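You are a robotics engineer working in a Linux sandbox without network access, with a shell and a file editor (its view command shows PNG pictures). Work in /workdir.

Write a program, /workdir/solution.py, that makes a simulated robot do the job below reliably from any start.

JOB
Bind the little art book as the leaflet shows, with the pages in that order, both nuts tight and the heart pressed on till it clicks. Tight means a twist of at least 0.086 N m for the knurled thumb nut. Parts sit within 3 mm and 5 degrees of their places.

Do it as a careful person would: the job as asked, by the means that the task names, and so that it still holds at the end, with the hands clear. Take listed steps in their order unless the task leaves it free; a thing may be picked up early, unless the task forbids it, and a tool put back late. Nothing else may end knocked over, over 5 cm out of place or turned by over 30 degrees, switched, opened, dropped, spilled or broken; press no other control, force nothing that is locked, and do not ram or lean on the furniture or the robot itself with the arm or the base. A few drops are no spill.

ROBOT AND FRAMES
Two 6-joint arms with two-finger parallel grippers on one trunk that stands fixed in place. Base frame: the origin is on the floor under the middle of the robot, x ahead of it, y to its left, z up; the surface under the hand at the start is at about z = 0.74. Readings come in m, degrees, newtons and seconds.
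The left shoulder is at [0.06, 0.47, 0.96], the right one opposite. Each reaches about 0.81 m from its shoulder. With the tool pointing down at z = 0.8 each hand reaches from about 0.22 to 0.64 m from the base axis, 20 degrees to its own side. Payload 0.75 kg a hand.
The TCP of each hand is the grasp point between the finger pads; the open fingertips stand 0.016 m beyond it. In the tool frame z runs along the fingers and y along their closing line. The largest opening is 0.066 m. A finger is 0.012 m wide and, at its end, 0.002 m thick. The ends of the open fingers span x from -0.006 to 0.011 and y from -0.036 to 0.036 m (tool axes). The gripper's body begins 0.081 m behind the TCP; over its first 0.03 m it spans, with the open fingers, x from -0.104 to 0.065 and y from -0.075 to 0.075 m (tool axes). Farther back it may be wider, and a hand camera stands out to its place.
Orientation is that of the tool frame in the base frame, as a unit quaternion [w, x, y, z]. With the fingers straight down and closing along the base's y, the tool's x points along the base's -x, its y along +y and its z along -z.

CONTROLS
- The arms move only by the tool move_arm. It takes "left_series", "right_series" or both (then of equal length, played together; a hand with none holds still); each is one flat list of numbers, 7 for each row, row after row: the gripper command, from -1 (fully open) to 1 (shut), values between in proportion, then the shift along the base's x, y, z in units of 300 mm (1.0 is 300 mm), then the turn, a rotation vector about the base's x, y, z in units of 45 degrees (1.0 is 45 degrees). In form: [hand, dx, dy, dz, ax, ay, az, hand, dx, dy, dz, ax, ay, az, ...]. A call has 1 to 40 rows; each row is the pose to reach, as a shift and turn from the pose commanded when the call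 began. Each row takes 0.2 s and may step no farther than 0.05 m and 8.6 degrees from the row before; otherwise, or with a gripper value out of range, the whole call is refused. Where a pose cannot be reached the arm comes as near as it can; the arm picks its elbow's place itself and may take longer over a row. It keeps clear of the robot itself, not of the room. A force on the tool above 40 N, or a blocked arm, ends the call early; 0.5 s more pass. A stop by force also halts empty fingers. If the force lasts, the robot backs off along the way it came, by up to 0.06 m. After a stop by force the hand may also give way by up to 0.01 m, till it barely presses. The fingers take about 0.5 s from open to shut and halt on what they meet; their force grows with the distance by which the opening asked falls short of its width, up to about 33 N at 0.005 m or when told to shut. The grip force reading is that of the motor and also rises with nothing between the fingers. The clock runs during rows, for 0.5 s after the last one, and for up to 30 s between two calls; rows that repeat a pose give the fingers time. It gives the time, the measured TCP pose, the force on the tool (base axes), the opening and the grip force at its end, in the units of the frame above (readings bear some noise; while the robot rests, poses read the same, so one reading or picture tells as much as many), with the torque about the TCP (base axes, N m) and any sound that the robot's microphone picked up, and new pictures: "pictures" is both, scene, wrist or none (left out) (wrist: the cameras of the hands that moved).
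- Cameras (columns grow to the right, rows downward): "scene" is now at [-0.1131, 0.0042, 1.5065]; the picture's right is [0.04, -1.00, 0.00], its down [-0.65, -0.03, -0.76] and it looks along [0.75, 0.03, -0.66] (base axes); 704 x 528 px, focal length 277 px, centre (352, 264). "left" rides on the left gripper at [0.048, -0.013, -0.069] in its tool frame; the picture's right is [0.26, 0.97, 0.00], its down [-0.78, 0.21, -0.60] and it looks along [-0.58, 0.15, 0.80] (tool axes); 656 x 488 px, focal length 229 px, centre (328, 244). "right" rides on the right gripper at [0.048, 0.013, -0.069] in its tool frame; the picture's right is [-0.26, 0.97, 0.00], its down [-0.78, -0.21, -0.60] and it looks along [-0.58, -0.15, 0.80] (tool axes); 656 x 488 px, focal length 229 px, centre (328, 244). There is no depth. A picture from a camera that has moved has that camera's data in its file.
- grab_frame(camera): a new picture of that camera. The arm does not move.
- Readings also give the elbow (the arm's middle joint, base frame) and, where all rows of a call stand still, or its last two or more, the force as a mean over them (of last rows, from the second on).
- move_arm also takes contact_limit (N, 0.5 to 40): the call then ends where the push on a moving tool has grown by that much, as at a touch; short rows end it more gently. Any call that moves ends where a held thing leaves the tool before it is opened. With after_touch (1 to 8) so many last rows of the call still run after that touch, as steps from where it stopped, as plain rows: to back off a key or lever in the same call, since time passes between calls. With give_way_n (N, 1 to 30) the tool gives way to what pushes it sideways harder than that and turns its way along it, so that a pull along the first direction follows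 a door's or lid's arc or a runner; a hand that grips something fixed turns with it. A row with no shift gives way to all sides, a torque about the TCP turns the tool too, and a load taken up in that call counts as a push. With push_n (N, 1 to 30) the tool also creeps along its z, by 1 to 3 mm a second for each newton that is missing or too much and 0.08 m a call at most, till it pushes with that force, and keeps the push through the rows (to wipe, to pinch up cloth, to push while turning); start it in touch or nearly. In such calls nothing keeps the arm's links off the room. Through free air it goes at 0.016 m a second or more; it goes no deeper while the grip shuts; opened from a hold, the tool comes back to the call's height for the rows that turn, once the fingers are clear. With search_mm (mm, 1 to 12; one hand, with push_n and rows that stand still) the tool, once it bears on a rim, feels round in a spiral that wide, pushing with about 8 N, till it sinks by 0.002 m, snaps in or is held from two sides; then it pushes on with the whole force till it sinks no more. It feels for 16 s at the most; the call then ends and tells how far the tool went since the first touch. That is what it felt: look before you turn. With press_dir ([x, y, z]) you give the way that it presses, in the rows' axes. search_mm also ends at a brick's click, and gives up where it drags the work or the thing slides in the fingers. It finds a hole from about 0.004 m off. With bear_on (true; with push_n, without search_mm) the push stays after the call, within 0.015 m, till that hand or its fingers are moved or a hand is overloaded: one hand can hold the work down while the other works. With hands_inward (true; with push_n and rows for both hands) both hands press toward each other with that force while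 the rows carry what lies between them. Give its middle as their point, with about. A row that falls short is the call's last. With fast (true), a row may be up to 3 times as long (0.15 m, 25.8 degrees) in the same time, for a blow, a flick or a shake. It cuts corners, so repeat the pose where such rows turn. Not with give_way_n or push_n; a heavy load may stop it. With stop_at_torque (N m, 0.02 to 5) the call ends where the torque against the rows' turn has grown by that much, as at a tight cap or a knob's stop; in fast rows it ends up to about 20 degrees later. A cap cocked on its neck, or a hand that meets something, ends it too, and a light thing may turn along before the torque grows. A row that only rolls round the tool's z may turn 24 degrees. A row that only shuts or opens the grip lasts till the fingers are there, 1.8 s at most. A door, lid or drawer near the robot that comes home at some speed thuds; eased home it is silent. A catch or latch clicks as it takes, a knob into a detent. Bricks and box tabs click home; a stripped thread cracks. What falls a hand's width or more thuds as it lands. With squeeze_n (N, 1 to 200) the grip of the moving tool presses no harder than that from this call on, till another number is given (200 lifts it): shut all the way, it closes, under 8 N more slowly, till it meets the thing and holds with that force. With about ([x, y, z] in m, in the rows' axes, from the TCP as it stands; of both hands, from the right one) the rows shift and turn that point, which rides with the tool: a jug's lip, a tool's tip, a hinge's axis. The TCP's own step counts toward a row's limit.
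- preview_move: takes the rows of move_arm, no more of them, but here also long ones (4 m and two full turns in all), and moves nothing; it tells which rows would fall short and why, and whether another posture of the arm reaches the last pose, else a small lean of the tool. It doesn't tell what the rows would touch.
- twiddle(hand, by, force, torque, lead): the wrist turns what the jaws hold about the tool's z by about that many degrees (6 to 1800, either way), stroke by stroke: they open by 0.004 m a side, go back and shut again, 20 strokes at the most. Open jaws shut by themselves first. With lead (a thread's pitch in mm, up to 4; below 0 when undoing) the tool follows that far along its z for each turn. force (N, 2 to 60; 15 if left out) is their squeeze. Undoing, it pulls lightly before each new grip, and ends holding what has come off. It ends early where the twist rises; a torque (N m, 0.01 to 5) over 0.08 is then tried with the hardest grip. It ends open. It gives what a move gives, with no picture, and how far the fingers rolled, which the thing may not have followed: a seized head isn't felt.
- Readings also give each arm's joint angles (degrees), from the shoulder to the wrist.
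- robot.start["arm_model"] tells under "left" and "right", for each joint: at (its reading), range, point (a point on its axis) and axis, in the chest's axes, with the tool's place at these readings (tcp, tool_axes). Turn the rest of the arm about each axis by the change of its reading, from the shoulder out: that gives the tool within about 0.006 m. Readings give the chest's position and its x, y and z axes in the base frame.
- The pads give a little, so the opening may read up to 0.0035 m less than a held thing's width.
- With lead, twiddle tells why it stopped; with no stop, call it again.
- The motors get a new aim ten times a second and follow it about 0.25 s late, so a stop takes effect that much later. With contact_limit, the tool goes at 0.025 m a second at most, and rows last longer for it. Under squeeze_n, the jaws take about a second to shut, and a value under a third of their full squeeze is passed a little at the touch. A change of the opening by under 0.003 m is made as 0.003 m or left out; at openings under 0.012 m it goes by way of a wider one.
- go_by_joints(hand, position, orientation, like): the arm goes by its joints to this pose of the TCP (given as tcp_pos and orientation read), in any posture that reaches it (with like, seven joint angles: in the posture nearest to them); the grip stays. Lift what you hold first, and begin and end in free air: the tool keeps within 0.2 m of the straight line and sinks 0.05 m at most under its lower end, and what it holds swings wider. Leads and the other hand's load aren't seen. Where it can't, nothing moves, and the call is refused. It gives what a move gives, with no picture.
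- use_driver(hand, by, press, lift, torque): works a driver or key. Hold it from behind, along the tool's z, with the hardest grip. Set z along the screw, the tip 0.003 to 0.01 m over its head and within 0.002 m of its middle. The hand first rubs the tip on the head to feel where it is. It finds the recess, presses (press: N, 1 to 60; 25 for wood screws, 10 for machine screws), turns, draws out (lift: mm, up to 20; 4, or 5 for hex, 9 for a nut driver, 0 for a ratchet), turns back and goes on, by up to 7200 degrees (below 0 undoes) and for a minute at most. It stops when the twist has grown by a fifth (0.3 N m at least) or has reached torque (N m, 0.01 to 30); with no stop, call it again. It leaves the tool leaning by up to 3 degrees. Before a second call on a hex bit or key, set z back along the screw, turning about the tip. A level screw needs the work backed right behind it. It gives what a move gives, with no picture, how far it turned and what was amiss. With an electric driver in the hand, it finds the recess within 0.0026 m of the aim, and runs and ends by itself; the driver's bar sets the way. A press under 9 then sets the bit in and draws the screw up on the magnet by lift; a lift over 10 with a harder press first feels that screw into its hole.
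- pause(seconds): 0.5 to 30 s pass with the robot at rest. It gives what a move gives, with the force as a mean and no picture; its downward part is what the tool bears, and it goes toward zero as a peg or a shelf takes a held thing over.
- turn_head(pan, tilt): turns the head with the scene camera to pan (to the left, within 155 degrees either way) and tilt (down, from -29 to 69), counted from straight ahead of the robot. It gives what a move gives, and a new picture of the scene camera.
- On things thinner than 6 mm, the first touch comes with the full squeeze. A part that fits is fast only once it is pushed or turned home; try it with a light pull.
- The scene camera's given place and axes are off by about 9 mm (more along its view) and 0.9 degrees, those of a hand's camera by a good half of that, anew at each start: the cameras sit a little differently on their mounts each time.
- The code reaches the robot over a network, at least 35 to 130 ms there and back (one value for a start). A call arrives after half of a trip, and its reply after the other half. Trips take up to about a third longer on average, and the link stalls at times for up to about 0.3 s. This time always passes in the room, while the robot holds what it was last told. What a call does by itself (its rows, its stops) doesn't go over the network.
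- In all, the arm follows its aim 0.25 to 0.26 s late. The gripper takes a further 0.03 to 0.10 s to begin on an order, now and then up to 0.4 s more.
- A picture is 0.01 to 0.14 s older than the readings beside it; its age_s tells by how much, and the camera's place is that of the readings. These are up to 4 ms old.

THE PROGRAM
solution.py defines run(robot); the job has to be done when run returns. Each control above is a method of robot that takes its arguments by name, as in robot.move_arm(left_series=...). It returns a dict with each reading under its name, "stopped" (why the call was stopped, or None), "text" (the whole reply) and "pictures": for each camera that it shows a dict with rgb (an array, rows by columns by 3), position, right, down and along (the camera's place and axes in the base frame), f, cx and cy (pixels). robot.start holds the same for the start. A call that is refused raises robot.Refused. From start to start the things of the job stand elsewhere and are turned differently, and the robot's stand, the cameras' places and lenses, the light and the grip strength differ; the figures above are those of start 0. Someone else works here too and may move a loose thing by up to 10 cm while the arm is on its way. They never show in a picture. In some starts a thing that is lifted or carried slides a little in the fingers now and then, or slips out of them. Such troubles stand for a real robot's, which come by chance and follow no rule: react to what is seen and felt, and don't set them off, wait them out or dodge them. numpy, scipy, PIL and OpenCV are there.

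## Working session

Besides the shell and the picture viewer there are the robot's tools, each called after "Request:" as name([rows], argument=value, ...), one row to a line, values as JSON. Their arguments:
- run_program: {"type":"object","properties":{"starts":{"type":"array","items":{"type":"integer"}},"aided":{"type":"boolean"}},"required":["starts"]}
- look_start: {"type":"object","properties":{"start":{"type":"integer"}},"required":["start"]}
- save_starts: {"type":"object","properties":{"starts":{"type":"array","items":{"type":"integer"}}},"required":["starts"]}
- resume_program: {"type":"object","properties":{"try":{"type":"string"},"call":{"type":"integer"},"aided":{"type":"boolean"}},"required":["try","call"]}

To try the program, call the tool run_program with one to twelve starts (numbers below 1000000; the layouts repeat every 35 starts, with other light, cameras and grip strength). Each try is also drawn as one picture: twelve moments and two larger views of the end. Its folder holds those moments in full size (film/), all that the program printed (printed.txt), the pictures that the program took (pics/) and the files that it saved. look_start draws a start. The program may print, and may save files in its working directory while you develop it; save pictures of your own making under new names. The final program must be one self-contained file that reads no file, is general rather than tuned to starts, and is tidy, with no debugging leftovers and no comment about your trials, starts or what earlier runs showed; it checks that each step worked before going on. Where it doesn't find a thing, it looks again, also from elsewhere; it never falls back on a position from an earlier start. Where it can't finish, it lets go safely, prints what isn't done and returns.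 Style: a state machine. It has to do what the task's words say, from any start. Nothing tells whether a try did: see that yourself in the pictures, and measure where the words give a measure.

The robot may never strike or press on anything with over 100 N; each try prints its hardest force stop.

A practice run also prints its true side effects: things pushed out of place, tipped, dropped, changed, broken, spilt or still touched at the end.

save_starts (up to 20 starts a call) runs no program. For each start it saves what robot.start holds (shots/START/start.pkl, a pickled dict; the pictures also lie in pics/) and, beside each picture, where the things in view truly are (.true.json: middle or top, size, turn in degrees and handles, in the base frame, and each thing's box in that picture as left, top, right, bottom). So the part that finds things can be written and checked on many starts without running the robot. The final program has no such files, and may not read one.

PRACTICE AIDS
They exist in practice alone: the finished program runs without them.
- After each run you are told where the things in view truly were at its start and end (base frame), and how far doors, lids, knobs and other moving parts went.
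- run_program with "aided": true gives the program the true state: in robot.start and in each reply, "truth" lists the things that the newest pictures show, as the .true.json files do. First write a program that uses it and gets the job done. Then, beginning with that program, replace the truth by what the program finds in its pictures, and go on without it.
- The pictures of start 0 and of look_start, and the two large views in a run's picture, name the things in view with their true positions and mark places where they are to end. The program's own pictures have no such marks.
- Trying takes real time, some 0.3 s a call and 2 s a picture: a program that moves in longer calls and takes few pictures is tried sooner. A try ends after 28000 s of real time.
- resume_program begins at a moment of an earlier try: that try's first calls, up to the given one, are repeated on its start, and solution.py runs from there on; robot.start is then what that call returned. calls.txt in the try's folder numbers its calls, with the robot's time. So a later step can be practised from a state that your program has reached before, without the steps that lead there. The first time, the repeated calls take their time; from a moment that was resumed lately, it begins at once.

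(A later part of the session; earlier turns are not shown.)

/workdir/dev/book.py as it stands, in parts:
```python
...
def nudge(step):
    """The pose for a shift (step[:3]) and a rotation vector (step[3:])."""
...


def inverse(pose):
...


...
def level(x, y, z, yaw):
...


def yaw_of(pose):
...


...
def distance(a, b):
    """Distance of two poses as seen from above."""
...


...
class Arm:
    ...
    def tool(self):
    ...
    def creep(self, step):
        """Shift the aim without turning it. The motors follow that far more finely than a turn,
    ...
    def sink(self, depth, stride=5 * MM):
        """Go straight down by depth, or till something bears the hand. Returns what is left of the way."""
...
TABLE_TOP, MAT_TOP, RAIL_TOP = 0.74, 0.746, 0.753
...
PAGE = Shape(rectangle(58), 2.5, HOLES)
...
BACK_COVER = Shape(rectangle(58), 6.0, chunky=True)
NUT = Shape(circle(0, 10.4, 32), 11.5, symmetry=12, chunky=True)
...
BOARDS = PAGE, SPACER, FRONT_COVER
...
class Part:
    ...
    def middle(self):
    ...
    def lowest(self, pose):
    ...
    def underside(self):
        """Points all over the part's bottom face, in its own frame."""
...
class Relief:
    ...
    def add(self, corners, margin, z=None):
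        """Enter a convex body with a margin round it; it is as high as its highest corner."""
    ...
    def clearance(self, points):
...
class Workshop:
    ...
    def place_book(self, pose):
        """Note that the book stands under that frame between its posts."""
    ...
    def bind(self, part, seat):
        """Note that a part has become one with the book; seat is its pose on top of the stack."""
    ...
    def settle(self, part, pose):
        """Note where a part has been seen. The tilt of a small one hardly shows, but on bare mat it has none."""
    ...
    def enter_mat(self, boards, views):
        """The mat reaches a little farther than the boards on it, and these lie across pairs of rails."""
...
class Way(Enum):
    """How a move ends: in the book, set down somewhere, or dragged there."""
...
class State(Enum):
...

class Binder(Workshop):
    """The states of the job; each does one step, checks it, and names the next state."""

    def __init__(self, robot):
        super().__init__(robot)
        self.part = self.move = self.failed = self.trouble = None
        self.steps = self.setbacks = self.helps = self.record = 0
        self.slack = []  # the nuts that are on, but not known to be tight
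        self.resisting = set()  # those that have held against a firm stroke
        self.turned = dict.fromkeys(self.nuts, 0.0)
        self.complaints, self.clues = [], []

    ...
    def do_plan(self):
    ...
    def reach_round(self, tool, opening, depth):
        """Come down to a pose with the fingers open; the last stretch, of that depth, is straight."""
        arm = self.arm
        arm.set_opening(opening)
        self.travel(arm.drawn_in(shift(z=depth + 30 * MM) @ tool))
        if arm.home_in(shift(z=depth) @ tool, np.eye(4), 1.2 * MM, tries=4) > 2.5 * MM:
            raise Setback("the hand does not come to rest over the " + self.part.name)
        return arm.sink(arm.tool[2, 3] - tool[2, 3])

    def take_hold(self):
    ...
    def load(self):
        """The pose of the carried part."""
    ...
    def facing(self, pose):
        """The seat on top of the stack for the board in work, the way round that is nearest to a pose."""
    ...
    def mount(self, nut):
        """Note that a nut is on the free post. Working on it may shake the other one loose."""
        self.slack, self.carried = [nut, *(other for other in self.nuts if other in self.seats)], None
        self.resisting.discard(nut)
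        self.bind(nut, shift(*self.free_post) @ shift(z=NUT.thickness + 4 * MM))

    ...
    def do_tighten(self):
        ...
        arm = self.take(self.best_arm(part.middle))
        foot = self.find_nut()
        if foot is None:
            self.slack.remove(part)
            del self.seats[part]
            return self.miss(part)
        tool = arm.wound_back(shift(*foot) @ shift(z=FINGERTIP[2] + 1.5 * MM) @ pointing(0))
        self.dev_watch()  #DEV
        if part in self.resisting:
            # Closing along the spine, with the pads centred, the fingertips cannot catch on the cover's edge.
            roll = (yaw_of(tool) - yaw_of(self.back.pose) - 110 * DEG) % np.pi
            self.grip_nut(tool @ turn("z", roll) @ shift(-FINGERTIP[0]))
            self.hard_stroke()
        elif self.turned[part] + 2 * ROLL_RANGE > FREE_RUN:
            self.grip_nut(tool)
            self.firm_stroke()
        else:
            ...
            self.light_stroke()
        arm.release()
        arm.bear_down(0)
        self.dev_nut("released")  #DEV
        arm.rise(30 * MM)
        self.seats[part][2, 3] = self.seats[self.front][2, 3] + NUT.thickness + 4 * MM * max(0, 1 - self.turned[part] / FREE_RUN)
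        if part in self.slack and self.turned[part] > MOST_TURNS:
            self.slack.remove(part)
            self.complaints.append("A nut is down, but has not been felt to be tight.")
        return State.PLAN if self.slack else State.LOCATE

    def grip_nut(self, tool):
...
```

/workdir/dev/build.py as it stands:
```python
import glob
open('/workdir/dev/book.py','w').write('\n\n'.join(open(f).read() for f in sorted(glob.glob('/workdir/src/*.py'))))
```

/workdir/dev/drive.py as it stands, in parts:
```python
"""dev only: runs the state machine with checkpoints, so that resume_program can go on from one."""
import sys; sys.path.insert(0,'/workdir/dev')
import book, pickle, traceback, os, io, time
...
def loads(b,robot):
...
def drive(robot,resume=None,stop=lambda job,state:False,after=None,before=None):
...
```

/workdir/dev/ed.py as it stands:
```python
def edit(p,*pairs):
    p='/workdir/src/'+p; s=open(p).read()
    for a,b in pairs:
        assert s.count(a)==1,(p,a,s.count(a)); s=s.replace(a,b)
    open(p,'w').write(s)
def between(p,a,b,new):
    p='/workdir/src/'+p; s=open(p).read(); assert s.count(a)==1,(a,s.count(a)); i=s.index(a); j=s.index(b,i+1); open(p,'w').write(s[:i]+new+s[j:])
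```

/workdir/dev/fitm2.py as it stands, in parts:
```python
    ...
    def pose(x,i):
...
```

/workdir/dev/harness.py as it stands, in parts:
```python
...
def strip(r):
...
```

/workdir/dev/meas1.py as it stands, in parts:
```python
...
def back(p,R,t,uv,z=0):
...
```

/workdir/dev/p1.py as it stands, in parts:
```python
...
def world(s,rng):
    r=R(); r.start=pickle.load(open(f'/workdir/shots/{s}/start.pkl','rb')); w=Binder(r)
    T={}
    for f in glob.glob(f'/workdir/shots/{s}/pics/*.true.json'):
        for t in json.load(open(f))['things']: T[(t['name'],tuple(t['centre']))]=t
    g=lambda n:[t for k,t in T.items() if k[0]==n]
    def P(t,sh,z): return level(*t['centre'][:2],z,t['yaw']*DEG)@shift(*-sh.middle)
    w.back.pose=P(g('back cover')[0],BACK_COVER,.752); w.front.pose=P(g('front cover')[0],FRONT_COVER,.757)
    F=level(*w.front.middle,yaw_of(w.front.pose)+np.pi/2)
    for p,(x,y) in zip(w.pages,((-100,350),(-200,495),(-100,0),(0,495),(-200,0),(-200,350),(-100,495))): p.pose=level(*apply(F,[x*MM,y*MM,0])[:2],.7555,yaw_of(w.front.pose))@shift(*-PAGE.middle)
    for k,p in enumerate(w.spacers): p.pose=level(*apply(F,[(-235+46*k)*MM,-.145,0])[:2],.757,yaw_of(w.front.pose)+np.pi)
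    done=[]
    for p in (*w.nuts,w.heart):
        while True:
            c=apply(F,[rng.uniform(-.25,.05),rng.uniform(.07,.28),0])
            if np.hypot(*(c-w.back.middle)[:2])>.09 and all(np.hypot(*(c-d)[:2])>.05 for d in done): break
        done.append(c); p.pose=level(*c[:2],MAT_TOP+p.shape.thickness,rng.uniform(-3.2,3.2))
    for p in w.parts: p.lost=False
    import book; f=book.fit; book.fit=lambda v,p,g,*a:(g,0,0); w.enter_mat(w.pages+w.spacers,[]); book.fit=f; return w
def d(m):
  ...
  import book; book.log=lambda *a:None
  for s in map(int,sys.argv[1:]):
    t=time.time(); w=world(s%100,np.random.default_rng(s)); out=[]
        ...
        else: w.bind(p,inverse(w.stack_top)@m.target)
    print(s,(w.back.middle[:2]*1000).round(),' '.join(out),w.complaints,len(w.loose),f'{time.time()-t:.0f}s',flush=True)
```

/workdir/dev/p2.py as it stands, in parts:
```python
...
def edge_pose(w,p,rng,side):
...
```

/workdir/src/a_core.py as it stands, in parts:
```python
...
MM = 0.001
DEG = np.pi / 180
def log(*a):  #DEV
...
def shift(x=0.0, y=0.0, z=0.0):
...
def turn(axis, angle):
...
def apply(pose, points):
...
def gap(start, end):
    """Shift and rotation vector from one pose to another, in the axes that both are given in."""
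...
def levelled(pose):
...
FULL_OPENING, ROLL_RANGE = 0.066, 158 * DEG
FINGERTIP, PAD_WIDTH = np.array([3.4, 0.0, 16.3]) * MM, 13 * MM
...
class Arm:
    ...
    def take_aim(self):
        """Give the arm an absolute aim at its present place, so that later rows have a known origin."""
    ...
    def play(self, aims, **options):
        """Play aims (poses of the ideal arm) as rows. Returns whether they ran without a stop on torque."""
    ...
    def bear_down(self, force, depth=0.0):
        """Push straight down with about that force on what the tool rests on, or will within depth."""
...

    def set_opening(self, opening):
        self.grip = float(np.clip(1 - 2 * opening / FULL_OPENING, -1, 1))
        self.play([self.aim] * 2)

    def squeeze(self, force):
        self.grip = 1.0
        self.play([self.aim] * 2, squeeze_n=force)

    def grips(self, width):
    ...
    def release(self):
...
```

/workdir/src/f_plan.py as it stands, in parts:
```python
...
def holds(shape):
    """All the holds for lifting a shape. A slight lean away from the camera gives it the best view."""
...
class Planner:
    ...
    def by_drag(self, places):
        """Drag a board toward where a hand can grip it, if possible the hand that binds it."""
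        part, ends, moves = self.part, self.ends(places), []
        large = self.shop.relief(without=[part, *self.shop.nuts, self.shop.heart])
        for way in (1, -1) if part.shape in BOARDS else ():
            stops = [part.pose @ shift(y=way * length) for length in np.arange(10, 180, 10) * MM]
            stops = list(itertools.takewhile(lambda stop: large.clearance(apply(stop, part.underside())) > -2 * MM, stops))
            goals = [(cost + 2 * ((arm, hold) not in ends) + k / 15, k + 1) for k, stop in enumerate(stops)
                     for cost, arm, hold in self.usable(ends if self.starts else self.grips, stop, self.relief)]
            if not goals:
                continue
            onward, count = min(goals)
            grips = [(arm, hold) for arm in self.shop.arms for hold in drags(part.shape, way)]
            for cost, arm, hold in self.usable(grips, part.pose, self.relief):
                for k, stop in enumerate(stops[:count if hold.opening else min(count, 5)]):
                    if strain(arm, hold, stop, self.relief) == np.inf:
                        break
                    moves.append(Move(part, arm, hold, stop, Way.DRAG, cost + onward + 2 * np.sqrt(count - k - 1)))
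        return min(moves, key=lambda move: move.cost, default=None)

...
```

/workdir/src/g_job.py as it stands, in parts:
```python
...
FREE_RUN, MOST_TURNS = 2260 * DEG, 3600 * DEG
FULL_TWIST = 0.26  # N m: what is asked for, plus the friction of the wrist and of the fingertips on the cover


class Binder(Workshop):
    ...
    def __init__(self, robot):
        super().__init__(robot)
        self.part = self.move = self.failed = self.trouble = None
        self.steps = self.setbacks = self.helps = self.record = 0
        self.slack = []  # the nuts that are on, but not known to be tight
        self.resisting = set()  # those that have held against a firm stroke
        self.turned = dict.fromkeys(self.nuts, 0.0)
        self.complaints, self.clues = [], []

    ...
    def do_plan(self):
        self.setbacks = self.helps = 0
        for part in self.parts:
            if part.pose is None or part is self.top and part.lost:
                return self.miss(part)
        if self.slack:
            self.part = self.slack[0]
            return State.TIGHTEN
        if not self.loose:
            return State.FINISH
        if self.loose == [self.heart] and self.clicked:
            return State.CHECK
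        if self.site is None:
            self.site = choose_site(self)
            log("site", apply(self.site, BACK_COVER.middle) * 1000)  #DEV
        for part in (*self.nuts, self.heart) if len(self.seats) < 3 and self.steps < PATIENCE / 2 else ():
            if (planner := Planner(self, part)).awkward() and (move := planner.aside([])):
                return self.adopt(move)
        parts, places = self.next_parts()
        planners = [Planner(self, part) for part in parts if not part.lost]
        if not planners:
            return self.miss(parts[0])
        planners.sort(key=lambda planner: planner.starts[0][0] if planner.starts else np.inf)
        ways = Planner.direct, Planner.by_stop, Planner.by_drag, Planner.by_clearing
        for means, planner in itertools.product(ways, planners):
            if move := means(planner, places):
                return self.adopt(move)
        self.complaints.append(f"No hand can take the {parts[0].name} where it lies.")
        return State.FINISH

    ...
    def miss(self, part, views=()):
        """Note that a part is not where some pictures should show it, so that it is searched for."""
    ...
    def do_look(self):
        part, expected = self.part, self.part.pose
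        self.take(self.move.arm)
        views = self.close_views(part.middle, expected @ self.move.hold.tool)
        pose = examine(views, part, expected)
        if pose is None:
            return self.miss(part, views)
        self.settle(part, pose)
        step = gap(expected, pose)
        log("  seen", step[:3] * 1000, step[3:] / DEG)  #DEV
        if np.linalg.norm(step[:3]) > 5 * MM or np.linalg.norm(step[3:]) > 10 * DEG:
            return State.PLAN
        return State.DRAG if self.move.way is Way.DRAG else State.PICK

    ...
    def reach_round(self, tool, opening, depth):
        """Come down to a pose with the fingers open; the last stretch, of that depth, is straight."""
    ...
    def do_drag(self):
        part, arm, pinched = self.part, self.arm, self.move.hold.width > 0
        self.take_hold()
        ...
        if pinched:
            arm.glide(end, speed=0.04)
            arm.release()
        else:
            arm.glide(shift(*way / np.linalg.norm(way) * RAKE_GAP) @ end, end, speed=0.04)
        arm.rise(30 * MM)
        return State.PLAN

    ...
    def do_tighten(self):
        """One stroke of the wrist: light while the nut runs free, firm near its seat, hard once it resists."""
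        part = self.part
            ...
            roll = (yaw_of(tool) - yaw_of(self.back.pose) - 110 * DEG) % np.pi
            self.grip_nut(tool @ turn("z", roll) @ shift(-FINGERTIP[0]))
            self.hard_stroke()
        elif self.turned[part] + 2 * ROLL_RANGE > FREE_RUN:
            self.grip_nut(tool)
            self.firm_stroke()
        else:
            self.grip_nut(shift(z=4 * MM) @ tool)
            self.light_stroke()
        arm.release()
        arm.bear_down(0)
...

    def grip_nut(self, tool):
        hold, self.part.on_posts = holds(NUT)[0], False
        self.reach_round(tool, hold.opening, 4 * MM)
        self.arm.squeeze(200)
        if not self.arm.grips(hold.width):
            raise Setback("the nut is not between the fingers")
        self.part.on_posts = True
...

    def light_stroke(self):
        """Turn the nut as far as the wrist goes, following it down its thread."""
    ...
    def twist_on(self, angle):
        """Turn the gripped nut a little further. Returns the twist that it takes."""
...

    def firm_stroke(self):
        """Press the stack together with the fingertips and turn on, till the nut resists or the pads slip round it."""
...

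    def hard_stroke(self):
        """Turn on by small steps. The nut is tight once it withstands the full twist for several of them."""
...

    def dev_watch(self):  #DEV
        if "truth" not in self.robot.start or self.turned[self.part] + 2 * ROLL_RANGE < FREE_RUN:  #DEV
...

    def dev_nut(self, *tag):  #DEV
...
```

```bash
cd /workdir; sq() { sed -e 's/\[ */[/g' -e 's/  */ /g' | cut -c1-${1:-130}; }; grep "^PLAN\|  seen" runs/046_start5/notes.txt | head -44 | sq 100; for s in 2 3 8 15; do echo == $s; grep -v "home\|^@" runs/046_start$s/notes.txt | grep -B7 -A6 "SETBACK \(PICK\|SCREW\)" | sq 150; done
```

```text
PLAN nut left SET_DOWN [271.72 99.86 757.39] [303.88 182.18 757.21] 0.0
 seen [-0.27 -0.95 -0.19] [-0.89 -1.87 -0. ]
PLAN heart left SET_DOWN [359.87 126.87 757.62] [363.53 152.26 756.21] 0.08
 seen [-0.11 0.09 -0.5 ] [-7.93 -3.02 0.13]
PLAN back cover left BIND [533.79 111.2 750.3 ] [319.92 74.51 751.71] 0.54
 seen [-0.08 0.15 -0.18] [0.06 -0.6 0.02]
PLAN blue page left BIND [425.32 296.5 755.5 ] [319.61 74.52 756.43] 0.02
 seen [0.13 0.18 -0.39] [0.41 -0.01 0.06]
PLAN spacer right BIND [269.01 -192.86 757. ] [319.39 73.9 761.5 ] 0.35
 seen [0.11 0.35 0.01] [-0.02 0.49 -0.05]
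PLAN purple page left BIND [330.69 445.25 755.5 ] [319.38 72.46 764. ] 0.02
 seen [-0.12 -0.23 -0.2 ] [0.47 -0.24 -0.1 ]
PLAN spacer right BIND [452.96 -199.72 757. ] [318.61 72.61 768. ] 0.03
 seen [-0.1 0.07 -0.63] [0.04 0.29 -0.01]
PLAN pink page right BIND [412.49 -53.02 755.5 ] [317.97 72.32 770.5 ] 0.01
 seen [-0.31 -0.06 0.21] [-0.21 -0.45 -0.09]
PLAN spacer right BIND [498.9 -201.4 757. ] [318.26 71.56 774.5 ] 0.02
 seen [-0.02 0.11 -0.58] [-0. -0.15 -0.01]
PLAN orange page left BIND [530.6 437.81 755.5 ] [316.83 69.41 777. ] 0.01
 seen [0.12 -0.26 -0.31] [0.33 -0.05 0.02]
PLAN spacer right BIND [315.07 -194.6 757. ] [317.04 69.41 781. ] 0.08
 seen [-0.09 -0.06 -0.13] [-0.07 0.3 -0. ]
PLAN yellow page right BIND [312.55 -49.3 755.5 ] [317.19 68.92 783.5 ] 0.0
 seen [-0.04 -0.31 -0.11] [0.1 0.03 -0.11]
PLAN spacer right BIND [361.07 -196.33 757. ] [316.91 68.62 787.5 ] 0.01
 seen [0. -0.05 0.29] [-0.21 0.08 -0.01]
PLAN green page left BIND [325.44 300.12 755.5 ] [317.16 68.56 790. ] 0.0
 seen [0.13 0.07 -0.03] [0.24 0.22 0.07]
PLAN spacer right BIND [407.06 -198.06 757. ] [317.02 68.13 794. ] 0.01
 seen [-0.12 0.04 0.08] [-0.07 -0.18 -0.04]
PLAN red page left BIND [430.62 441.5 755.5 ] [316.82 68.69 796.5 ] 0.0
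 seen [0.33 -0.02 -0.13] [0.25 0.38 0.12]
PLAN spacer right BIND [544.74 -203.08 757. ] [316.62 68.26 800.5 ] 0.01
 seen [0.25 -0.04 -0.45] [-0.15 -0.1 -0.01]
PLAN front cover right BIND [511.89 -56.83 756.28] [316.46 66.61 804.5 ] 0.04
 seen [0.37 0.09 -0.69] [0.16 1.59 -0. ]
PLAN nut left BIND [517.55 243.06 756.58] [319.05 102.19 813. ] 0.01
 seen [0.02 0.09 -0.96] [0.78 -2.7 0. ]
PLAN nut left BIND [303.88 182.18 757.21] [275.68 58.85 813. ] 0.0
 seen [-0.17 0.8 -0.87] [0.47 -1.9 -0. ]
PLAN heart left BIND [362.73 149.98 756.21] [267.15 98.69 812. ] 0.18
 seen [0.15 -0.4 1.81] [-12. 6.45 0.99]
PLAN heart left BIND [362.34 148.48 758.17] [267.15 98.69 812. ] 0.18
 seen [0.44 1.1 -0.61] [-12.06 4.85 -0.35]
== 2
 in hand 14 0.74 [1.46 0.04 -0.71 0. -0. 0. ]
 set down -0.24 -1.78
PLAN nut left SET_DOWN [355.85 158.82 757.81] [370.91 163.54 757.21] 0.0
 examine nut 2 30 0.47 [2.32] [353.98 160.37 761.71] [-2.93 -5.16 0.1 ]
 seen [-1.87 1.55 3.91] [-2.92 -5.16 -0. ]
 sunk -0.43 [0.59 -0.46 0.43]
 gripped 0.0 25.8
SETBACK PICK Setback('the fingers have not closed on the nut') 
 examine nut 3 0 0.0 [0.] [353.98 160.37 761.71] [-2.93 -5.16 0.1 ]
 examine heart 3 54 0.72 [3.24] [397.36 51.56 756.85] [3.29 -0.51 155.08]
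 examine nut 3 71 0.74 [2.72] [377.92 236.66 756.91] [-3.23 -0.73 17.21]
 searched 0.12 5 []
 examine back cover 2 127 0.91 [4.14 1.86] [554.99 190.24 750.68] [0.52 0.26 24.09]
 located [-0.18 0.05 0.29] [0.09 0.08 0.05]
== 3
 seen [-0.42 -0.61 -0.26] [1.52 0.3 0. ]
 sunk -0.48 [-4. -1.46 0.48]
 gripped 19.6 33.3
 lifted 19.6
 in hand 15 0.88 [-3.96 -0.07 -1.48 0. -0. 0. ]
 beside 23.32 [0. 12. 20.] -0.0
 STOPPED stopped in row 13 (left hand): the held thing left the tool; the commanded pose is now the measured one []
SETBACK SCREW Setback('a move was cut short: stopped in row 13 (left hand): the held thing left the tool; the commanded pose is now the measured one')
 examine front cover 2 116 0.87 [1.55 1.95 2.12 2.15] [336.16 40.87 799.89] [-2.39 -0.6 -95.86]
 examine heart 3 55 0.59 [2.98] [328.54 -47.69 757.3 ] [-0.58 1.16 178.56]
 examine nut 2 39 0.7 [2.2] [381.53 14.55 758.06] [5.29 -4.96 -0.23]
 searched 0.12 5 []
 examine front cover 2 110 0.77 [1.78 1.94 2.08 2.07] [336.14 40.76 799.84] [-1.71 -0.97 -95.75]
 located [-0.02 -0.11 -1.66] [-0.79 1.8 0.09]
== 8
 searched 0.12 5 []
 examine front cover 2 102 0.72 [1.76 1.93 2.07 2.07] [340.1 95.72 800.83] [-1.05 -1.61 -99.92]
 located [-0.19 0.09 -0.67] [-1.4 1.31 -0.05]
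PLAN nut left BIND [572.89 347.67 757.83] [333.9 60.26 813. ] 0.01
 examine nut 2 50 0.78 [3.15] [573.71 347.84 756.48] [-2.44 1.74 -0.06]
 seen [0.83 0.17 -1.36] [-2.43 1.74 -0. ]
 sunk 4.81 [-0.78 -0.7 -4.81]
SETBACK PICK Setback('the fingers do not get round the nut') 
 examine nut 5 106 0.66 [2.7] [574.28 347.33 755.75] [-2.09 -4.72 0.03]
 searched 0.12 5 []
 examine front cover 2 102 0.72 [1.87 1.9 2.06 2.06] [340.17 95.77 800.94] [-1. -1.66 -99.88]
 located [0.07 0.05 -0.56] [-1.46 1.27 0.02]
PLAN nut left BIND [574.75 347.12 755.77] [333.99 60.31 813. ] 0.01
 examine nut 2 59 0.92 [3.34] [573.47 347.62 756.65] [-1.28 0.7 0.02]
== 15
PLAN spacer right DRAG [229.28 -161.1 757. ] [269.23 -163.21 757. ] 0.37
 examine spacer 2 141 0.93 [8.9 3.12] [229.29 -161.17 756.77] [-0.29 0.06 86.9 ]
 seen [0.01 -0.07 -0.23] [-0.08 -0.29 -0.08]
 sunk 0.36 [0.46 0.19 -0.36]
PLAN spacer right BIND [269.23 -163.21 756.77] [293.36 85.01 800.5 ] 0.25
 examine spacer 2 148 0.97 [9.64 2.91] [265.17 -162.17 756.9 ] [0.48 0.12 86.61]
 seen [-4.05 1.04 0.12] [-0.01 0.77 -0.3 ]
SETBACK PICK Setback('there is no room for the hand') 
 examine spacer 5 278 0.89 [11.09 3.33] [265.12 -162.25 757.29] [0.22 -0.09 86.7 ]
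 searched 0.12 5 []
 examine red page 2 151 0.82 [2.5 1.8] [293.63 85.41 791.92] [0.04 -0.25 -88.24]
 located [0.27 0.4 -1.58] [-0.25 -0.05 -0.44]
PLAN spacer right BIND [265.12 -162.25 757.29] [293.63 85.41 800.5 ] 0.36
 examine spacer 2 121 0.9 [9.91 2.3 ] [265.19 -162.17 756.7 ] [0.55 0.23 86.67]
```

```bash
cd /workdir; cat > /tmp/e8.py <<'EOF'
import sys; sys.path.insert(0,'/workdir/dev')
from ed import *
G='g_job.py'
edit(G,('''FULL_TWIST = 0.26  # N m: what is asked for, plus the friction of the wrist and of the fingertips on the cover
''','''TIGHT = 0.105  # N m: the twist that is asked for, with a margin
RESISTANCE = 0.235  # N m: the same together with the usual friction of the wrist and of the fingertips on the cover
'''),
('''        step = gap(expected, pose)
        log("  seen"''','''        step = gap(expected, part.pose)
        log("  seen"'''),
('''        self.complaints.append(f"No hand can take the {parts[0].name} where it lies.")
''','''        if self.doubted is not parts[0]:
            self.doubted = parts[0]
            return self.miss(parts[0])
        self.complaints.append(f"No hand can take the {parts[0].name} where it lies.")
'''),
('self.part = self.move = self.failed = self.trouble = None','self.part = self.move = self.failed = self.trouble = self.doubted = None'),
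('''            self.grip_nut(tool @ turn("z", roll) @ shift(-FINGERTIP[0]))
            self.hard_stroke()
''','''            self.test_stroke(tool @ turn("z", roll) @ shift(-FINGERTIP[0]))
'''),
('''            self.grip_nut(tool)
            self.firm_stroke()
''','''            self.firm_stroke(tool)
'''),
('''            self.grip_nut(shift(z=4 * MM) @ tool)
            self.light_stroke()
''','''            self.round_nut(shift(z=4 * MM) @ tool)
            self.grip_nut()
            self.light_stroke()
'''),
('firm near its seat, hard once it resists.','firm near its seat, a test once it resists.'),
('''        arm.release()
        arm.bear_down(0)
        self.dev_nut("released")''','''        arm.release()
        arm.bear_down(0)
        self.dev_nut("released")'''),
('''    def grip_nut(self, tool):
        hold, self.part.on_posts = holds(NUT)[0], False
        self.reach_round(tool, hold.opening, 4 * MM)
        self.arm.squeeze(200)
        if not self.arm.grips(hold.width):
''','''    def round_nut(self, tool):
        self.part.on_posts = False
        self.reach_round(tool, holds(NUT)[0].opening, 4 * MM)

    def grip_nut(self):
        self.arm.squeeze(200)
        if not self.arm.grips(holds(NUT)[0].width):
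'''),
)
between(G,'    def firm_stroke(self):','    def dev_watch','''    def firm_stroke(self, tool):
        """Press the stack together with the fingertips and turn on, till the nut resists or the pads slip round it."""
        arm, twists = self.arm, [0.0]
        self.round_nut(tool)
        self.grip_nut()
        arm.bear_down(22, 1.5 * MM)
        opening = arm.opening
        while arm.roll_left > 15 * DEG:
            arm.bear_down(22)
            twists.append(self.twist_on(15 * DEG))
            if np.mean(twists[-2:]) > RESISTANCE or arm.opening < opening - 0.7 * MM:
                return self.resisting.add(self.part)

    def test_stroke(self, tool):
        """Measure what twist the nut withstands. The wrist rolls with the fingertips pressed on the
        cover: first with the pads off the nut, to feel the friction alone, then with the full grip."""
        arm, twists = self.arm, []
        self.round_nut(tool)
        arm.set_opening(holds(NUT)[0].width + 4 * MM)
        arm.bear_down(24, 1.5 * MM)
        arm.bear_down(24)
        friction = np.mean([self.twist_on(3 * DEG) for _ in range(6)][2:])
        self.grip_nut()
        arm.bear_down(24)
        for _ in range(8):
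            twists.append(self.twist_on(3 * DEG) - friction)
            if len(twists) > 4 and np.mean(twists[-4:]) > TIGHT:
                return self.slack.remove(self.part)
        self.resisting.discard(self.part)

''')
edit('f_plan.py',('''            stops = [part.pose @ shift(y=way * length) for length in np.arange(10, 180, 10) * MM]
            stops = list(itertools.takewhile(lambda stop: large.clearance(apply(stop, part.underside())) > -2 * MM, stops))
''','''            stops = [shift(*way * length * levelled(part.pose)[:3, 1]) @ part.pose for length in np.arange(10, 180, 10) * MM]
            stops = list(itertools.takewhile(lambda stop: large.clearance(apply(stop, part.underside())) > -3.5 * MM, stops))
'''))
edit('a_core.py',('''    def set_opening(self, opening):
        self.grip = float(np.clip(1 - 2 * opening / FULL_OPENING, -1, 1))
        self.play([self.aim] * 2)

    def squeeze(self, force):
        self.grip = 1.0
        self.play([self.aim] * 2, squeeze_n=force)
''','''    def work_fingers(self, grip, **options):
        """Move the fingers alone. A hand that presses on something may count as short of its pose then."""
        self.grip = grip
        try:
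            self.play([self.aim] * 2, **options)
        except Setback:
            self.take_aim()

    def set_opening(self, opening):
        self.work_fingers(float(np.clip(1 - 2 * opening / FULL_OPENING, -1, 1)))

    def squeeze(self, force):
        self.work_fingers(1.0, squeeze_n=force)
'''))
EOF
python3 /tmp/e8.py && python3 dev/build.py; cat > solution.py <<'EOF'
import sys; sys.path.insert(0,'/workdir/dev')
from drive import *
def fix(job,state):
    job.slack=[job.slack]
def run(robot): drive(robot,resume=('040_start10',977,'TIGHTEN'),before=fix,stop=lambda j,s: not j.slack)
EOF
python3 - <<'EOF'
import glob,re,numpy as np
R={}
for f in glob.glob('/workdir/runs/04[06]_start*/notes.txt'):
    for l in open(f):
        if l.startswith('PLAN'): k=l.split()[1]; k=k if k in('nut','heart','spacer','back') else 'page'; P=l
        if l.startswith('  sunk'):
            v=[float(x) for x in re.findall(r'-?\d+\.?\d*',l)]; R.setdefault(k,[]).append((round(np.hypot(v[1],v[2]),1),f.split('/')[-2],re.sub(' +',' ',P[5:60])))
for k,v in R.items():
    a=np.array([x[0] for x in v]); print(k,len(a),np.percentile(a,[50,90,97]).round(1),sorted(v)[-5:])
EOF
```

```text
heart 31 [0.8 2.  2.2] [(np.float64(1.8), '040_start11', 'heart left by_stop [561.01 281.5 755.46] [291.94 94.5'), (np.float64(2.0), '046_start13', 'heart right SET_DOWN [501.19 -50.18 757.36] [386.25 15'), (np.float64(2.1), '046_start12', 'heart right SET_DOWN [598.01 -43.1 752.75] [521.41 -60'), (np.float64(2.2), '040_start10', 'heart left direct [382.16 71.1 756.68] [300.87 67.26'), (np.float64(2.7), '040_start16', 'heart left by_stop [231.06 215.11 756.47] [280.13 210.7')]
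back 21 [0.7 1.3 1.4] [(np.float64(1.2), '046_start12', 'back cover right BIND [511.36 33.37 750.89] [323.82 -6'), (np.float64(1.3), '040_start0', 'back cover left direct [623.68 189.41 751.66] [471.33 1'), (np.float64(1.3), '040_start11', 'back cover left direct [539.28 158.68 751.22] [292.54 '), (np.float64(1.3), '046_start6', 'back cover left BIND [455.44 139.69 751.84] [372.35 51'), (np.float64(1.5), '046_start13', 'back cover left BIND [585.19 142.09 751.23] [341.95 49')]
page 178 [0.9 1.6 2.2] [(np.float64(2.3), '040_start7', 'orange page left direct [494.45 561.89 755.5 ] [378.62 '), (np.float64(2.4), '046_start1', 'blue page left BIND [405.79 287.25 755.5 ] [315.92 71.'), (np.float64(2.4), '046_start6', 'pink page right BIND [473.01 -69.95 755.5 ] [366.1 50'), (np.float64(2.5), '046_start2', 'front cover right BIND [514.18 -47.76 755.56] [316.44 '), (np.float64(2.9), '046_start8', 'orange page left BIND [551.28 488.44 755.5 ] [349.38 11')]
spacer 184 [1.  1.9 2.4] [(np.float64(2.4), '046_start8', 'spacer right BIND [ 367.08 -154.63 757. ] [349.32 109'), (np.float64(2.5), '046_start8', 'spacer right BIND [ 459.13 -153.53 757. ] [353.26 116'), (np.float64(2.7), '040_start0', 'spacer left direct [412.02 -76.82 756.81] [463.32 146.2'), (np.float64(3.0), '046_start4', 'spacer left BIND [436.44 -31.46 757. ] [352.33 332.53 '), (np.float64(3.1), '046_start0', 'spacer right DRAG [ 670.38 -214.87 757. ] [ 580.42 -2')]
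nut 64 [0.8 1.8 2.4] [(np.float64(1.9), '046_start5', 'nut left BIND [303.88 182.18 757.21] [275.68 58.85 813'), (np.float64(1.9), '046_start8', 'nut left SET_DOWN [401.16 86.76 757.65] [419.19 82.44'), (np.float64(2.4), '046_start6', 'nut left SET_DOWN [559.81 52.63 757.17] [432.41 50.07'), (np.float64(2.5), '040_start9', 'nut left by_stop [526.68 -44.68 757.55] [352.55 149.39 '), (np.float64(4.3), '046_start3', 'nut left BIND [384.29 16.36 757.17] [333.33 5.52 813')]
```

Request:
resume_program(try="040_start10", call=977, aided=true)

```text
start 10: the program ran to its end; ended at 1523 s after 107 calls; force stops 0; side effects: none; picture: runs/047_start10/film.png
truly, at the start (base frame, m): back cover middle [0.574, 0.01, 0.777], turned -129.0 degrees; painted page middle [0.43, 0.207, 0.756], turned -89.0 degrees; spacer strip middle [0.281, -0.285, 0.755], turned -91.0 degrees; painted page middle [0.333, 0.354, 0.756], turned -93.0 degrees; spacer strip middle [0.327, -0.286, 0.755], turned -91.0 degrees; painted page middle [0.422, -0.143, 0.756], turned -89.0 degrees; spacer strip middle [0.373, -0.287, 0.755], turned -91.0 degrees; painted page middle [0.533, 0.35, 0.756], turned -93.0 degrees; spacer strip middle [0.419, -0.288, 0.755], turned -91.0 degrees; painted page middle [0.322, -0.141, 0.756], turned -89.0 degrees; spacer strip middle [0.465, -0.289, 0.755], turned -91.0 degrees; painted page middle [0.33, 0.209, 0.756], turned -93.0 degrees; spacer strip middle [0.511, -0.29, 0.755], turned -91.0 degrees; painted page middle [0.433, 0.352, 0.756], turned -89.0 degrees; spacer strip middle [0.557, -0.291, 0.755], turned -91.0 degrees; front cover middle [0.522, -0.145, 0.757], turned -91.0 degrees
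truly, at the end (base frame, m): back cover middle [0.306, 0.059, 0.777], turned -89.0 degrees; front cover middle [0.306, 0.06, 0.801], turned -89.0 degrees; knurled thumb nut middle [0.326, 0.096, 0.806], turned 101.0 degrees; resin heart middle [0.382, 0.075, 0.751], turned 32.0 degrees; binding board middle [0.426, 0.032, 0.746], turned -91.0 degrees
```

```bash
cd /workdir; sq() { sed -e 's/\[ */[/g' -e 's/  */ /g' | cut -c1-${1:-130}; }; grep -v home runs/047_start10/notes.txt | tail -22 | sq; grep -B14 -A1 "sunk -0.48" runs/046_start3/notes.txt | sq | tail -9
```

```text
 twist 2524 0.28 [3.6 -2.1 14.5] 19.3 [332.28 89.64 815.02] [('t', 171)] ['b-89.0']
 twist 2539 0.11 [3. -4.4 17.1] 18.3 [333.84 87.99 814.98] [('t', 171)] ['b-89.0']
 released [('t', 170)] ['b-89.0']
@ 1045 PLAN 167
@ 1045 TIGHTEN 167
 book 1 109 0.85 [-3.17 1.61 -1.76] [-1.44 0.69 -1.93]
 nut 33 0.52 [-35.63 -0.02 10.99] 2539
 twist 2542 0.15 [1.9 -0.6 19.6] 26.2 [330.28 92.05 815.21] [('t', 170)] ['b-89.0']
 twist 2545 0.18 [2. -1.2 18.9] 26.5 [330.99 91.97 814.92] [('t', 170)] ['b-89.0']
 twist 2548 0.13 [2.9 -1.2 19.1] 26.2 [331.79 91.98 815.02] [('t', 170)] ['b-89.0']
 twist 2551 0.17 [2.1 -1.1 19.5] 26.2 [332.15 91.97 815.14] [('t', 169)] ['b-89.0']
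 twist 2554 0.12 [2.3 -0.4 17.5] 26.5 [332.57 92.07 815.15] [('t', 169)] ['b-89.0']
 twist 2557 0.2 [2. -1.9 18.5] 26.7 [333.24 91.87 815.13] [('t', 169)] ['b-89.0']
 gripped [('t', 170)] ['b-88.0']
 twist 2560 0.21 [1.4 -1.7 18.9] 19.9 [333.06 91.58 815.25] [('t', 170)] ['b-89.0']
 twist 2563 0.21 [1.3 -1.6 19.3] 19.7 [333.36 91.48 815.26] [('t', 171)] ['b-89.0']
 twist 2566 0.24 [2.8 -1.8 20.1] 19.7 [333.71 91.18 815.29] [('t', 171)] ['b-89.0']
 twist 2569 0.28 [3.2 -4.2 19.7] 19.5 [334.02 90.99 815.3 ] [('t', 171)] ['b-89.0']
 twist 2572 0.28 [1.8 -4.2 17.3] 19.5 [334.23 90.78 815.3 ] [('t', 171)] ['b-89.0']
 twist 2575 0.3 [1.7 -2.6 18. ] 19.5 [334.11 90.5 815.3 ] [('t', 171)] ['b-89.0']
 released [('t', 171)] ['b-89.0']
@ 1084 LOCATE 222
@ 1073 PICK 1214
 home 1.5 [-3.42 -2.36 -19.41]
 home 0.7 [-1.36 -1.46 -9.81]
 home 0.35 [-0.1 -0.3 -5.4]
 home 0.25 [-0.25 -0.39 -2.31]
 home 0.25 [0.14 -0.24 1.29]
 homed left 3.8 [0.14 -0.24 1.29] [-0.12 0.09 -0.13]
 sunk -0.48 [-4. -1.46 0.48]
 gripped 19.6 33.3
```

```bash
cd /workdir; cat > dev/s4.py <<'EOF'
import sys,re,glob,numpy as np
out=[]
for f in sorted(sum((glob.glob(f'/workdir/runs/{r}_start*/notes.txt') for r in sys.argv[1:]),[])):
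  rows=[]
  for l in open(f):
    l=l.strip()
    if l.startswith('twist'):
        v=[float(x) for x in re.findall(r'-?\d+\.?\d*',l.split('[(')[0])]; rows.append((v,[int(x) for x in re.findall(r"'t', (\d+)",l)]))
    if (l.startswith('released') or l.startswith('SETBACK')) and rows:
        if len(rows)>1 and rows[1][0][0]-rows[0][0][0]<5:
            d=lambda a,b:max((y-x+180)%360-180 for x,y in zip(a[1],b[1])) if a[1] and b[1] else -99
            tw=[r[0][1] for r in rows]
            out.append((d(rows[0],rows[3]),round(np.mean(tw[1:4]),2),d(rows[0],rows[-1]),f.split('/')[-2][4:],' '.join('%02d'%(t*100) for t in tw)))
        rows=[]
for o in sorted(out,key=lambda o:(o[0]>2,o[0]>6,o[1])): print(*o)
EOF
python3 dev/s4.py 045 046
```

```text
0 0.2 0 start15 19 17 20 23 26 35 45
-1 0.21 -1 start4 19 18 23 21 30 33 34
1 0.23 4 start18 22 23 21 24 12 09 31 31 31 35
0 0.23 0 start5 12 23 24 21 18 16 20 18 20 22 24 23 24 24
0 0.23 0 start5 22 24 23 22 26 14 24 21 20 31 27 26 27
2 0.24 2 start1 07 19 32 22 40 32
0 0.24 1 start18 13 20 22 30 22 26 31
2 0.24 2 start2 22 20 25 28 34 35
0 0.24 0 start5 25 20 26 27 17 22 23 28 19 25 24 21 24 30
0 0.25 0 start5 25 28 24 21 25 17 25 25 24 23 16 21 22 28
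1 0.25 1 start5 26 26 25 24 21 24 23 28 30 31
0 0.26 0 start10 33 27 25 27 26
0 0.26 0 start13 24 21 27 31 37
1 0.26 1 start18 21 18 32 28 28 32
2 0.27 2 start1 07 24 32 24 36 34
0 0.27 0 start5 14 30 33 19 25 25
0 0.27 -1 start6 25 24 25 33 34
1 0.28 1 start1 24 26 28 30 34
2 0.29 2 start10 13 21 36 31 28
0 0.29 0 start13 28 32 28 25 28
0 0.29 0 start4 19 25 35 26 35
1 0.29 0 start4 12 32 28 27 25 32
1 0.3 1 start13 32 28 32 31 25
0 0.32 0 start12 24 33 31 31 30
1 0.33 1 start2 08 23 39 38 32
0 0.35 0 start8 18 28 36 41 47
-1 0.4 -1 start10 36 41 37 43
0 0.4 0 start8 17 41 41 37
5 0.13 34 start1 16 18 07 14 07 15 11 18 13 10 13 19 18 21
6 0.13 15 start3 15 12 13 15 16 19 20 28 28 27 30
3 0.19 2 start15 10 12 17 28 18 27 27 31
5 0.24 5 start2 15 23 13 36 39 36
3 0.26 4 start8 08 10 35 33 37 36
6 0.28 33 start2 15 24 31 28 25 08 11 11 15 10 13 15 22 20
8 0.08 19 start3 12 05 10 10 09 10 10 19 34 30 31 31
8 0.12 10 start6 04 10 08 19 25 27 38 36
8 0.14 35 start12 09 20 12 11 18 16 20 12 18 21 20 23 18 26
9 0.14 31 start12 12 09 15 19 26 20 21 23 24 26 28 31
7 0.15 31 start12 16 15 12 17 16 20 21 22 19 20 23 25 26 23
8 0.15 8 start3 20 10 14 20 33 31 30 31
8 0.16 37 start12 11 16 17 16 16 22 19 21 21 22 22 25 28 21
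10 0.16 16 start6 10 13 17 17 17 20 44 39
9 0.17 28 start12 09 16 13 22 19 24 20 25 26 30 28
9 0.17 10 start15 09 16 16 20 21 19 30 28 34
```

```bash
cd /workdir; cat > /tmp/e9.py <<'EOF'
import sys; sys.path.insert(0,'/workdir/dev')
from ed import *
G='g_job.py'
between(G,'TIGHT = 0.105','\n\nclass Binder','''TIGHT = 0.1  # N m: the twist that is asked for, with a margin
PROOFS = 3  # tests in a row that a nut has to withstand; a single one may come from the fingertips' friction
''')
edit(G,('''        self.resisting = set()  # those that have held against a firm stroke
''','''        self.proofs = {}  # for those that resist, how many tests in a row they have withstood
        self.twists = {nut: [] for nut in self.nuts}
'''),
('''        self.resisting.discard(nut)
''','''        self.proofs, self.twists[nut] = {other: 0 for other in self.slack[1:]}, []
'''),
('if part in self.resisting:','if part in self.proofs:'),
('''            self.test_stroke(tool @ turn("z", roll) @ shift(-FINGERTIP[0]))
''','''            self.grip_nut(tool @ turn("z", roll) @ shift(-FINGERTIP[0]))
            self.test_stroke()
'''),
('''            self.firm_stroke(tool)
''','''            self.grip_nut(tool)
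            self.firm_stroke()
'''),
('''            self.round_nut(shift(z=4 * MM) @ tool)
            self.grip_nut()
''','''            self.grip_nut(shift(z=4 * MM) @ tool)
'''),
('''    def round_nut(self, tool):
        self.part.on_posts = False
        self.reach_round(tool, holds(NUT)[0].opening, 4 * MM)

    def grip_nut(self):
        self.arm.squeeze(200)
        if not self.arm.grips(holds(NUT)[0].width):
''','''    def grip_nut(self, tool):
        hold, self.part.on_posts = holds(NUT)[0], False
        self.reach_round(tool, hold.opening, 4 * MM)
        self.arm.squeeze(200)
        if not self.arm.grips(hold.width):
'''),
('''            self.complaints.append("A nut is down, but has not been felt to be tight.")
''','''            self.complaints.append("A nut is down, but has not been felt to be tight.")
        self.steps -= 2
'''),
('''        return arm.sink(arm.tool[2, 3] - tool[2, 3])
''','''        short = arm.sink(arm.tool[2, 3] - tool[2, 3])
        if distance(arm.tool, tool) > 2.5 * MM and short < 1.5 * MM:
            arm.creep(gap(arm.tool, tool)[:3] * [1, 1, 0])
        return short
'''),
)
between(G,'    def firm_stroke(self, tool):','    def dev_watch','''    def resisted(self, twists):
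        """Whether some twists exceed, by what is asked for, the friction that was felt while the nut ran."""
        return np.mean(twists) > np.mean(sorted(self.twists[self.part])[:4]) + TIGHT

    def firm_stroke(self):
        """Press the stack together with the fingertips and turn on, till the nut resists or the pads slip round it."""
        arm, twists = self.arm, self.twists[self.part]
        arm.bear_down(22, 1.5 * MM)
        opening, first = arm.opening, len(twists)
        while arm.roll_left > 15 * DEG:
            arm.bear_down(22)
            twists.append(self.twist_on(15 * DEG))
            if len(twists) > first + 1 and self.resisted(np.subtract(twists[-2:], 0.05)) or arm.opening < opening - 0.7 * MM:
                self.proofs[self.part] = 0
                return

    def test_stroke(self):
        """Turn on by small steps. A tight nut resists from the start; friction builds up only slowly.
        The two nuts are tested in turns, since work on one may ease the other."""
        arm, part = self.arm, self.part
        arm.bear_down(26, 1.5 * MM)
        arm.bear_down(26)
        twists = [self.twist_on(3 * DEG) for _ in range(8)]
        log("  test", np.mean(twists[1:4]), np.mean(twists[4:]), np.mean(sorted(self.twists[part])[:4]))  #DEV
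        if self.resisted(twists[1:4]) and self.resisted(twists[4:]):
            self.proofs[part] += 1
            self.slack.remove(part)
            if self.proofs[part] < PROOFS and all(nut in self.seats for nut in self.nuts):
                self.slack.append(part)
        else:
            del self.proofs[part]

''')
EOF
python3 /tmp/e9.py && python3 dev/build.py; cat > dev/p4.py <<'EOF'
# planner Monte Carlo: random mat places, noisy poses, perfect execution
from p1 import *
import book; book.log=lambda *a:None
exec(open('p2.py').read().split('for s in map')[0].split('import book;')[1].split('\n',1)[1])
def rworld(seed):
    rng=np.random.default_rng(seed); r=R(); r.start=pickle.load(open(f'/workdir/shots/{seed%20}/start.pkl','rb')); w=Binder(r)
    for a in w.arms: a.flaws[:6]=rng.normal(0,1,6)*[1,.3,.3,2.5,2,1.5]*DEG; a.flaws[6:9]=rng.normal(0,3,3)*MM
    F=level(rng.uniform(.465,.6) if seed%10 else rng.uniform(.6,.645),rng.uniform(-.2,.14) if seed%10 else rng.uniform(-.1,0),0,rng.uniform(-5,5)*DEG); yaw=yaw_of(F)-np.pi/2
    w.front.pose=level(*F[:2,3],.757,yaw)@shift(*-PAGE.middle)
    for p,(x,y) in zip(w.pages,((-100,350),(-200,495),(-100,0),(0,495),(-200,0),(-200,350),(-100,495))): p.pose=level(*apply(F,[x*MM,y*MM,0])[:2],.7555,yaw+rng.choice([-2,2])*DEG)@shift(*-PAGE.middle)
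    for k,p in enumerate(w.spacers): p.pose=level(*apply(F,[(-235+46*k)*MM,-.145,0])[:2],.757,yaw+np.pi)
    w.back.pose=level(*apply(F,[rng.uniform(-.2,.05),rng.uniform(.15,.2) if rng.random()<.7 else rng.uniform(.13,.22),0])[:2],.752,rng.uniform(-3.2,3.2))@shift(*-BACK_COVER.middle)
    for p in w.parts: p.lost=p.pose is None
    f=book.fit; book.fit=lambda v,p,g,*a:(g,0,0); w.enter_mat(w.pages+w.spacers,[]); book.fit=f
    if (w.mat[:3,1]@[1,0,0])<0: w.mat=w.mat@turn('z',np.pi)
    done=[]
    for p in (*w.nuts,w.heart):
        while True:
            if rng.random()<.2: p.pose,_=edge_pose(w,p,rng,rng.choice([-1,1]))
            else: p.pose=level(*apply(F,[rng.uniform(-.25,.05),rng.uniform(.075,.275),0])[:2],MAT_TOP+p.shape.thickness,rng.uniform(-3.2,3.2))
            c=p.middle; l=apply(inverse(F),c)
            if .07<l[1]<.28 and (abs(apply(inverse(w.back.pose),c)-BACK_COVER.middle)[:2]>BACK_COVER.size/2+.025).any() and all(np.hypot(*(c-d)[:2])>.045 for d in done): break
        done.append(c); p.lost=False
    return w,rng
for s in range(int(sys.argv[1]),int(sys.argv[2])):
    t=time.time(); w,rng=rworld(s); out=[]; first=f'front {(w.front.middle[:2]*1000).round()} back {(w.back.middle[:2]*1000).round()} small {[(p.middle[:2]*1000).round().astype(int).tolist() for p in (*w.nuts,w.heart)]}'
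    for k in range(60):
        w.steps=0; st=w.do_plan()
        if st is State.SEARCH: w.part.lost=False; continue
        if st is State.FINISH: break
        m=w.move; out.append(d(m)); p=m.part
        if p is w.back and m.way is Way.BIND: w.place_book(m.target)
        elif m.way is not Way.BIND:
            p.pose=(levelled(m.target) if m.way is Way.DRAG else level(*m.target[:2,3],p.lowest(m.target)+p.shape.thickness,yaw_of(m.target)))@nudge(rng.normal(0,1,6)*[2e-3,2e-3,4e-4,.015,.015,.03]); w.settle(p,p.pose)
        elif p.shape in BOARDS: w.place_book(w.back.pose@shift(*rng.normal(0,.7e-3,2))); w.bind(p,w.facing(m.target))
        else:
            w.bind(p,inverse(w.stack_top)@m.target)
            if p.shape is NUT: w.place_book(w.back.pose@shift(*rng.normal(0,8e-3,2))@turn('z',-rng.uniform(5,20)*DEG))
    print(s,'OK' if not w.loose else 'FAIL',len(out),f'{time.time()-t:.0f}s',*([first,' '.join(out),w.complaints] if w.loose or len(out)>34 else []),flush=True)
EOF
cd dev; (timeout 560 python3 p4.py 0 40 > /tmp/mc0.txt 2>&1 &) ; timeout 560 python3 p4.py 40 80 > /tmp/mc1.txt 2>&1; cat /tmp/mc0.txt /tmp/mc1.txt | grep -v "OK [0-9]* [0-9]*s$" | cut -c1-700; cat /tmp/mc?.txt | wc -l
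```

```text
0 FAIL 24 42s front [613. -58.] back [528. 168.] small [[583, 98], [656, 86], [448, 158]] he:l-0> ba:l-0 bl:l20 sp:r-0D100/66 sp:l34 pu:l20 sp:r-0D150/66 sp:r-0D170/66 sp:r35D10/66 he:l-0> sp:r30> sp:l-4 pi:r35D30/66 pi:l36 sp:r20> sp:l35 or:l-20D30/66 or:l19 sp:r20> sp:l35 ye:l20 sp:r26> sp:l21 gr:l20 ['No hand can take the spacer where it lies.']
14 FAIL 20 30s front [596. -98.] back [405.  96.] small [[567, 15], [646, 145], [660, 17]] ba:l-0 bl:l20 sp:r35 pu:l20 sp:r35 pi:r30 sp:r35 or:l20 sp:r35 ye:r30 sp:r35 gr:l20 sp:r35 re:l20 sp:r35 fr:r40 nu:l30> nu:l-0 nu:l30> nu:l-0 ['No hand can take the heart where it lies.']
20 FAIL 21 71s front [615. -91.] back [569.  74.] small [[577, 139], [440, 92], [400, 70]] nu:l-0> he:l-0> ba:l15(46) bl:l20 sp:r35(35) pu:l20 sp:r40(47) pi:r35(48) sp:r40(47) or:l20 sp:r40(48) ye:r35 sp:r40(49) gr:l20 sp:r40(49) re:l20 sp:r30D50/66 sp:r39(49) fr:r-35D70/18 fr:r34(50) nu:l-0 ['No hand can take the nut where it lies.']
45 FAIL 21 124s front [ 472. -159.] back [305.  -9.] small [[187, 34], [227, 6], [434, 57]] nu:l10> ba:l-0 bl:l20 sp:r20 pu:l5D20/66 pu:l21 sp:r20 pi:r20 sp:r20 or:l20 sp:r20 ye:r20 sp:r20 gr:r-35> gr:r19 sp:r20 re:l20 sp:r-5D20/66 sp:r9(48) fr:r20 nu:l-0 ['No hand can take the nut where it lies.']
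43
```

```bash
cd /workdir/dev; cat > w2.py <<'EOF'
from v1 import *
import glob
seen={}
for d in sorted(glob.glob('/workdir/runs/04[06]_start*')+glob.glob('/workdir/runs/038_start14')):
    s=int(d.split('start')[1]); cks=pickle.load(open(d+'/ck.pkl','rb'))
    try: job,_=__import__('drive').loads(cks[0][2],None)
    except Exception as e: print(d,e); continue
    seen[s]=[(np.round(p.middle[:2]*1000).astype(int).tolist(), np.round(apply(inverse(job.mat),p.middle)[:2]*1000).astype(int).tolist()) if p.pose is not None else None for p in (job.back,*job.nuts,job.heart)]
for s in sorted(seen): print(s,seen[s])
EOF
python3 w2.py; cat /tmp/mc?.txt | awk '{print $4}' | tr '\n' ' '
```

```text
0 [([623, 191], [-86, 101]), ([524, 176], [-74, 2]), ([452, 34], [66, -74]), ([396, 70], [29, -129])]
1 [([519, 110], [7, 108]), ([534, 230], [-113, 127]), ([349, 158], [-46, -60]), ([404, 190], [-77, -5])]
2 [([563, 172], [-46, 134]), ([550, 263], [-137, 116]), ([356, 159], [-20, -72]), ([398, 54], [81, -23])]
3 [([422, 43], [-1, -19]), ([514, 93], [-49, 74]), ([276, 260], [-222, -160]), ([272, -178], [216, -173])]
4 [([346, 347], [-58, -88]), ([593, 263], [27, 158]), ([499, 456], [-167, 65]), ([541, 387], [-98, 107])]
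5 [([534, 111], [6, 115]), ([518, 243], [-125, 94]), ([272, 100], [27, -146]), ([360, 127], [-3, -59])]
6 [([455, 140], [-35, -12]), ([434, 53], [51, -35]), ([560, 53], [55, 90]), ([592, 155], [-46, 126])]
7 [([376, 264], [-18, -9]), ([514, 378], [-137, 126]), ([450, 221], [22, 66]), ([352, 159], [87, -30])]
8 [([546, 120], [48, 91]), ([401, 87], [79, -55]), ([573, 348], [-179, 120]), ([449, 219], [-52, -6])]
9 [([442, 84], [-44, 14]), ([527, -45], [82, 103]), ([606, 49], [-13, 179]), ([584, 218], [-182, 152])]
10 [([573, 3], [20, 149]), ([255, -45], [79, -168]), ([270, 81], [-48, -157]), ([382, 71], [-41, -44])]
11 [([539, 159], [-105, 149]), ([521, 21], [32, 132]), ([320, 124], [-68, -70]), None]
12 [([511, 33], [-40, 93]), ([324, 50], [-63, -93]), ([277, 70], [-84, -139]), ([598, -43], [39, 178])]
13 [([585, 142], [-112, 151]), ([565, 32], [-4, 125]), ([327, 20], [-4, -114]), ([501, -50], [75, 57])]
14 [([447, 83], [8, 0]), ([574, 177], [-86, 127]), ([305, 103], [-12, -142]), ([565, 92], [-1, 118])]
15 [([520, 204], [-60, 133]), ([476, 320], [-173, 83]), ([298, 168], [-12, -87]), ([206, 54], [107, -172])]
16 [([529, 177], [24, 128]), ([353, 234], [-43, -45]), ([391, 283], [-91, -5]), ([231, 215], [-32, -168])]
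17 [([567, 350], [-111, 125]), ([575, 236], [3, 136]), ([280, 350], [-106, -161]), ([292, 279], [-36, -148])]
18 [([484, 209], [15, 55]), ([481, 299], [-75, 55]), ([386, 140], [80, -46]), ([291, 288], [-71, -135])]
19 [([501, 226], [-11, 61]), ([282, 249], [-33, -158]), ([594, 180], [35, 154]), ([275, 497], [-281, -165])]
42s 11s 11s 24s 20s 33s 22s 13s 26s 26s 19s 19s 12s 16s 30s 13s 31s 23s 13s 11s 71s 20s 11s 12s 17s 18s 41s 15s 24s 23s 124s 21s 26s 36s 24s 23s 30s 29s 21s 17s 22s 16s 26s 
```

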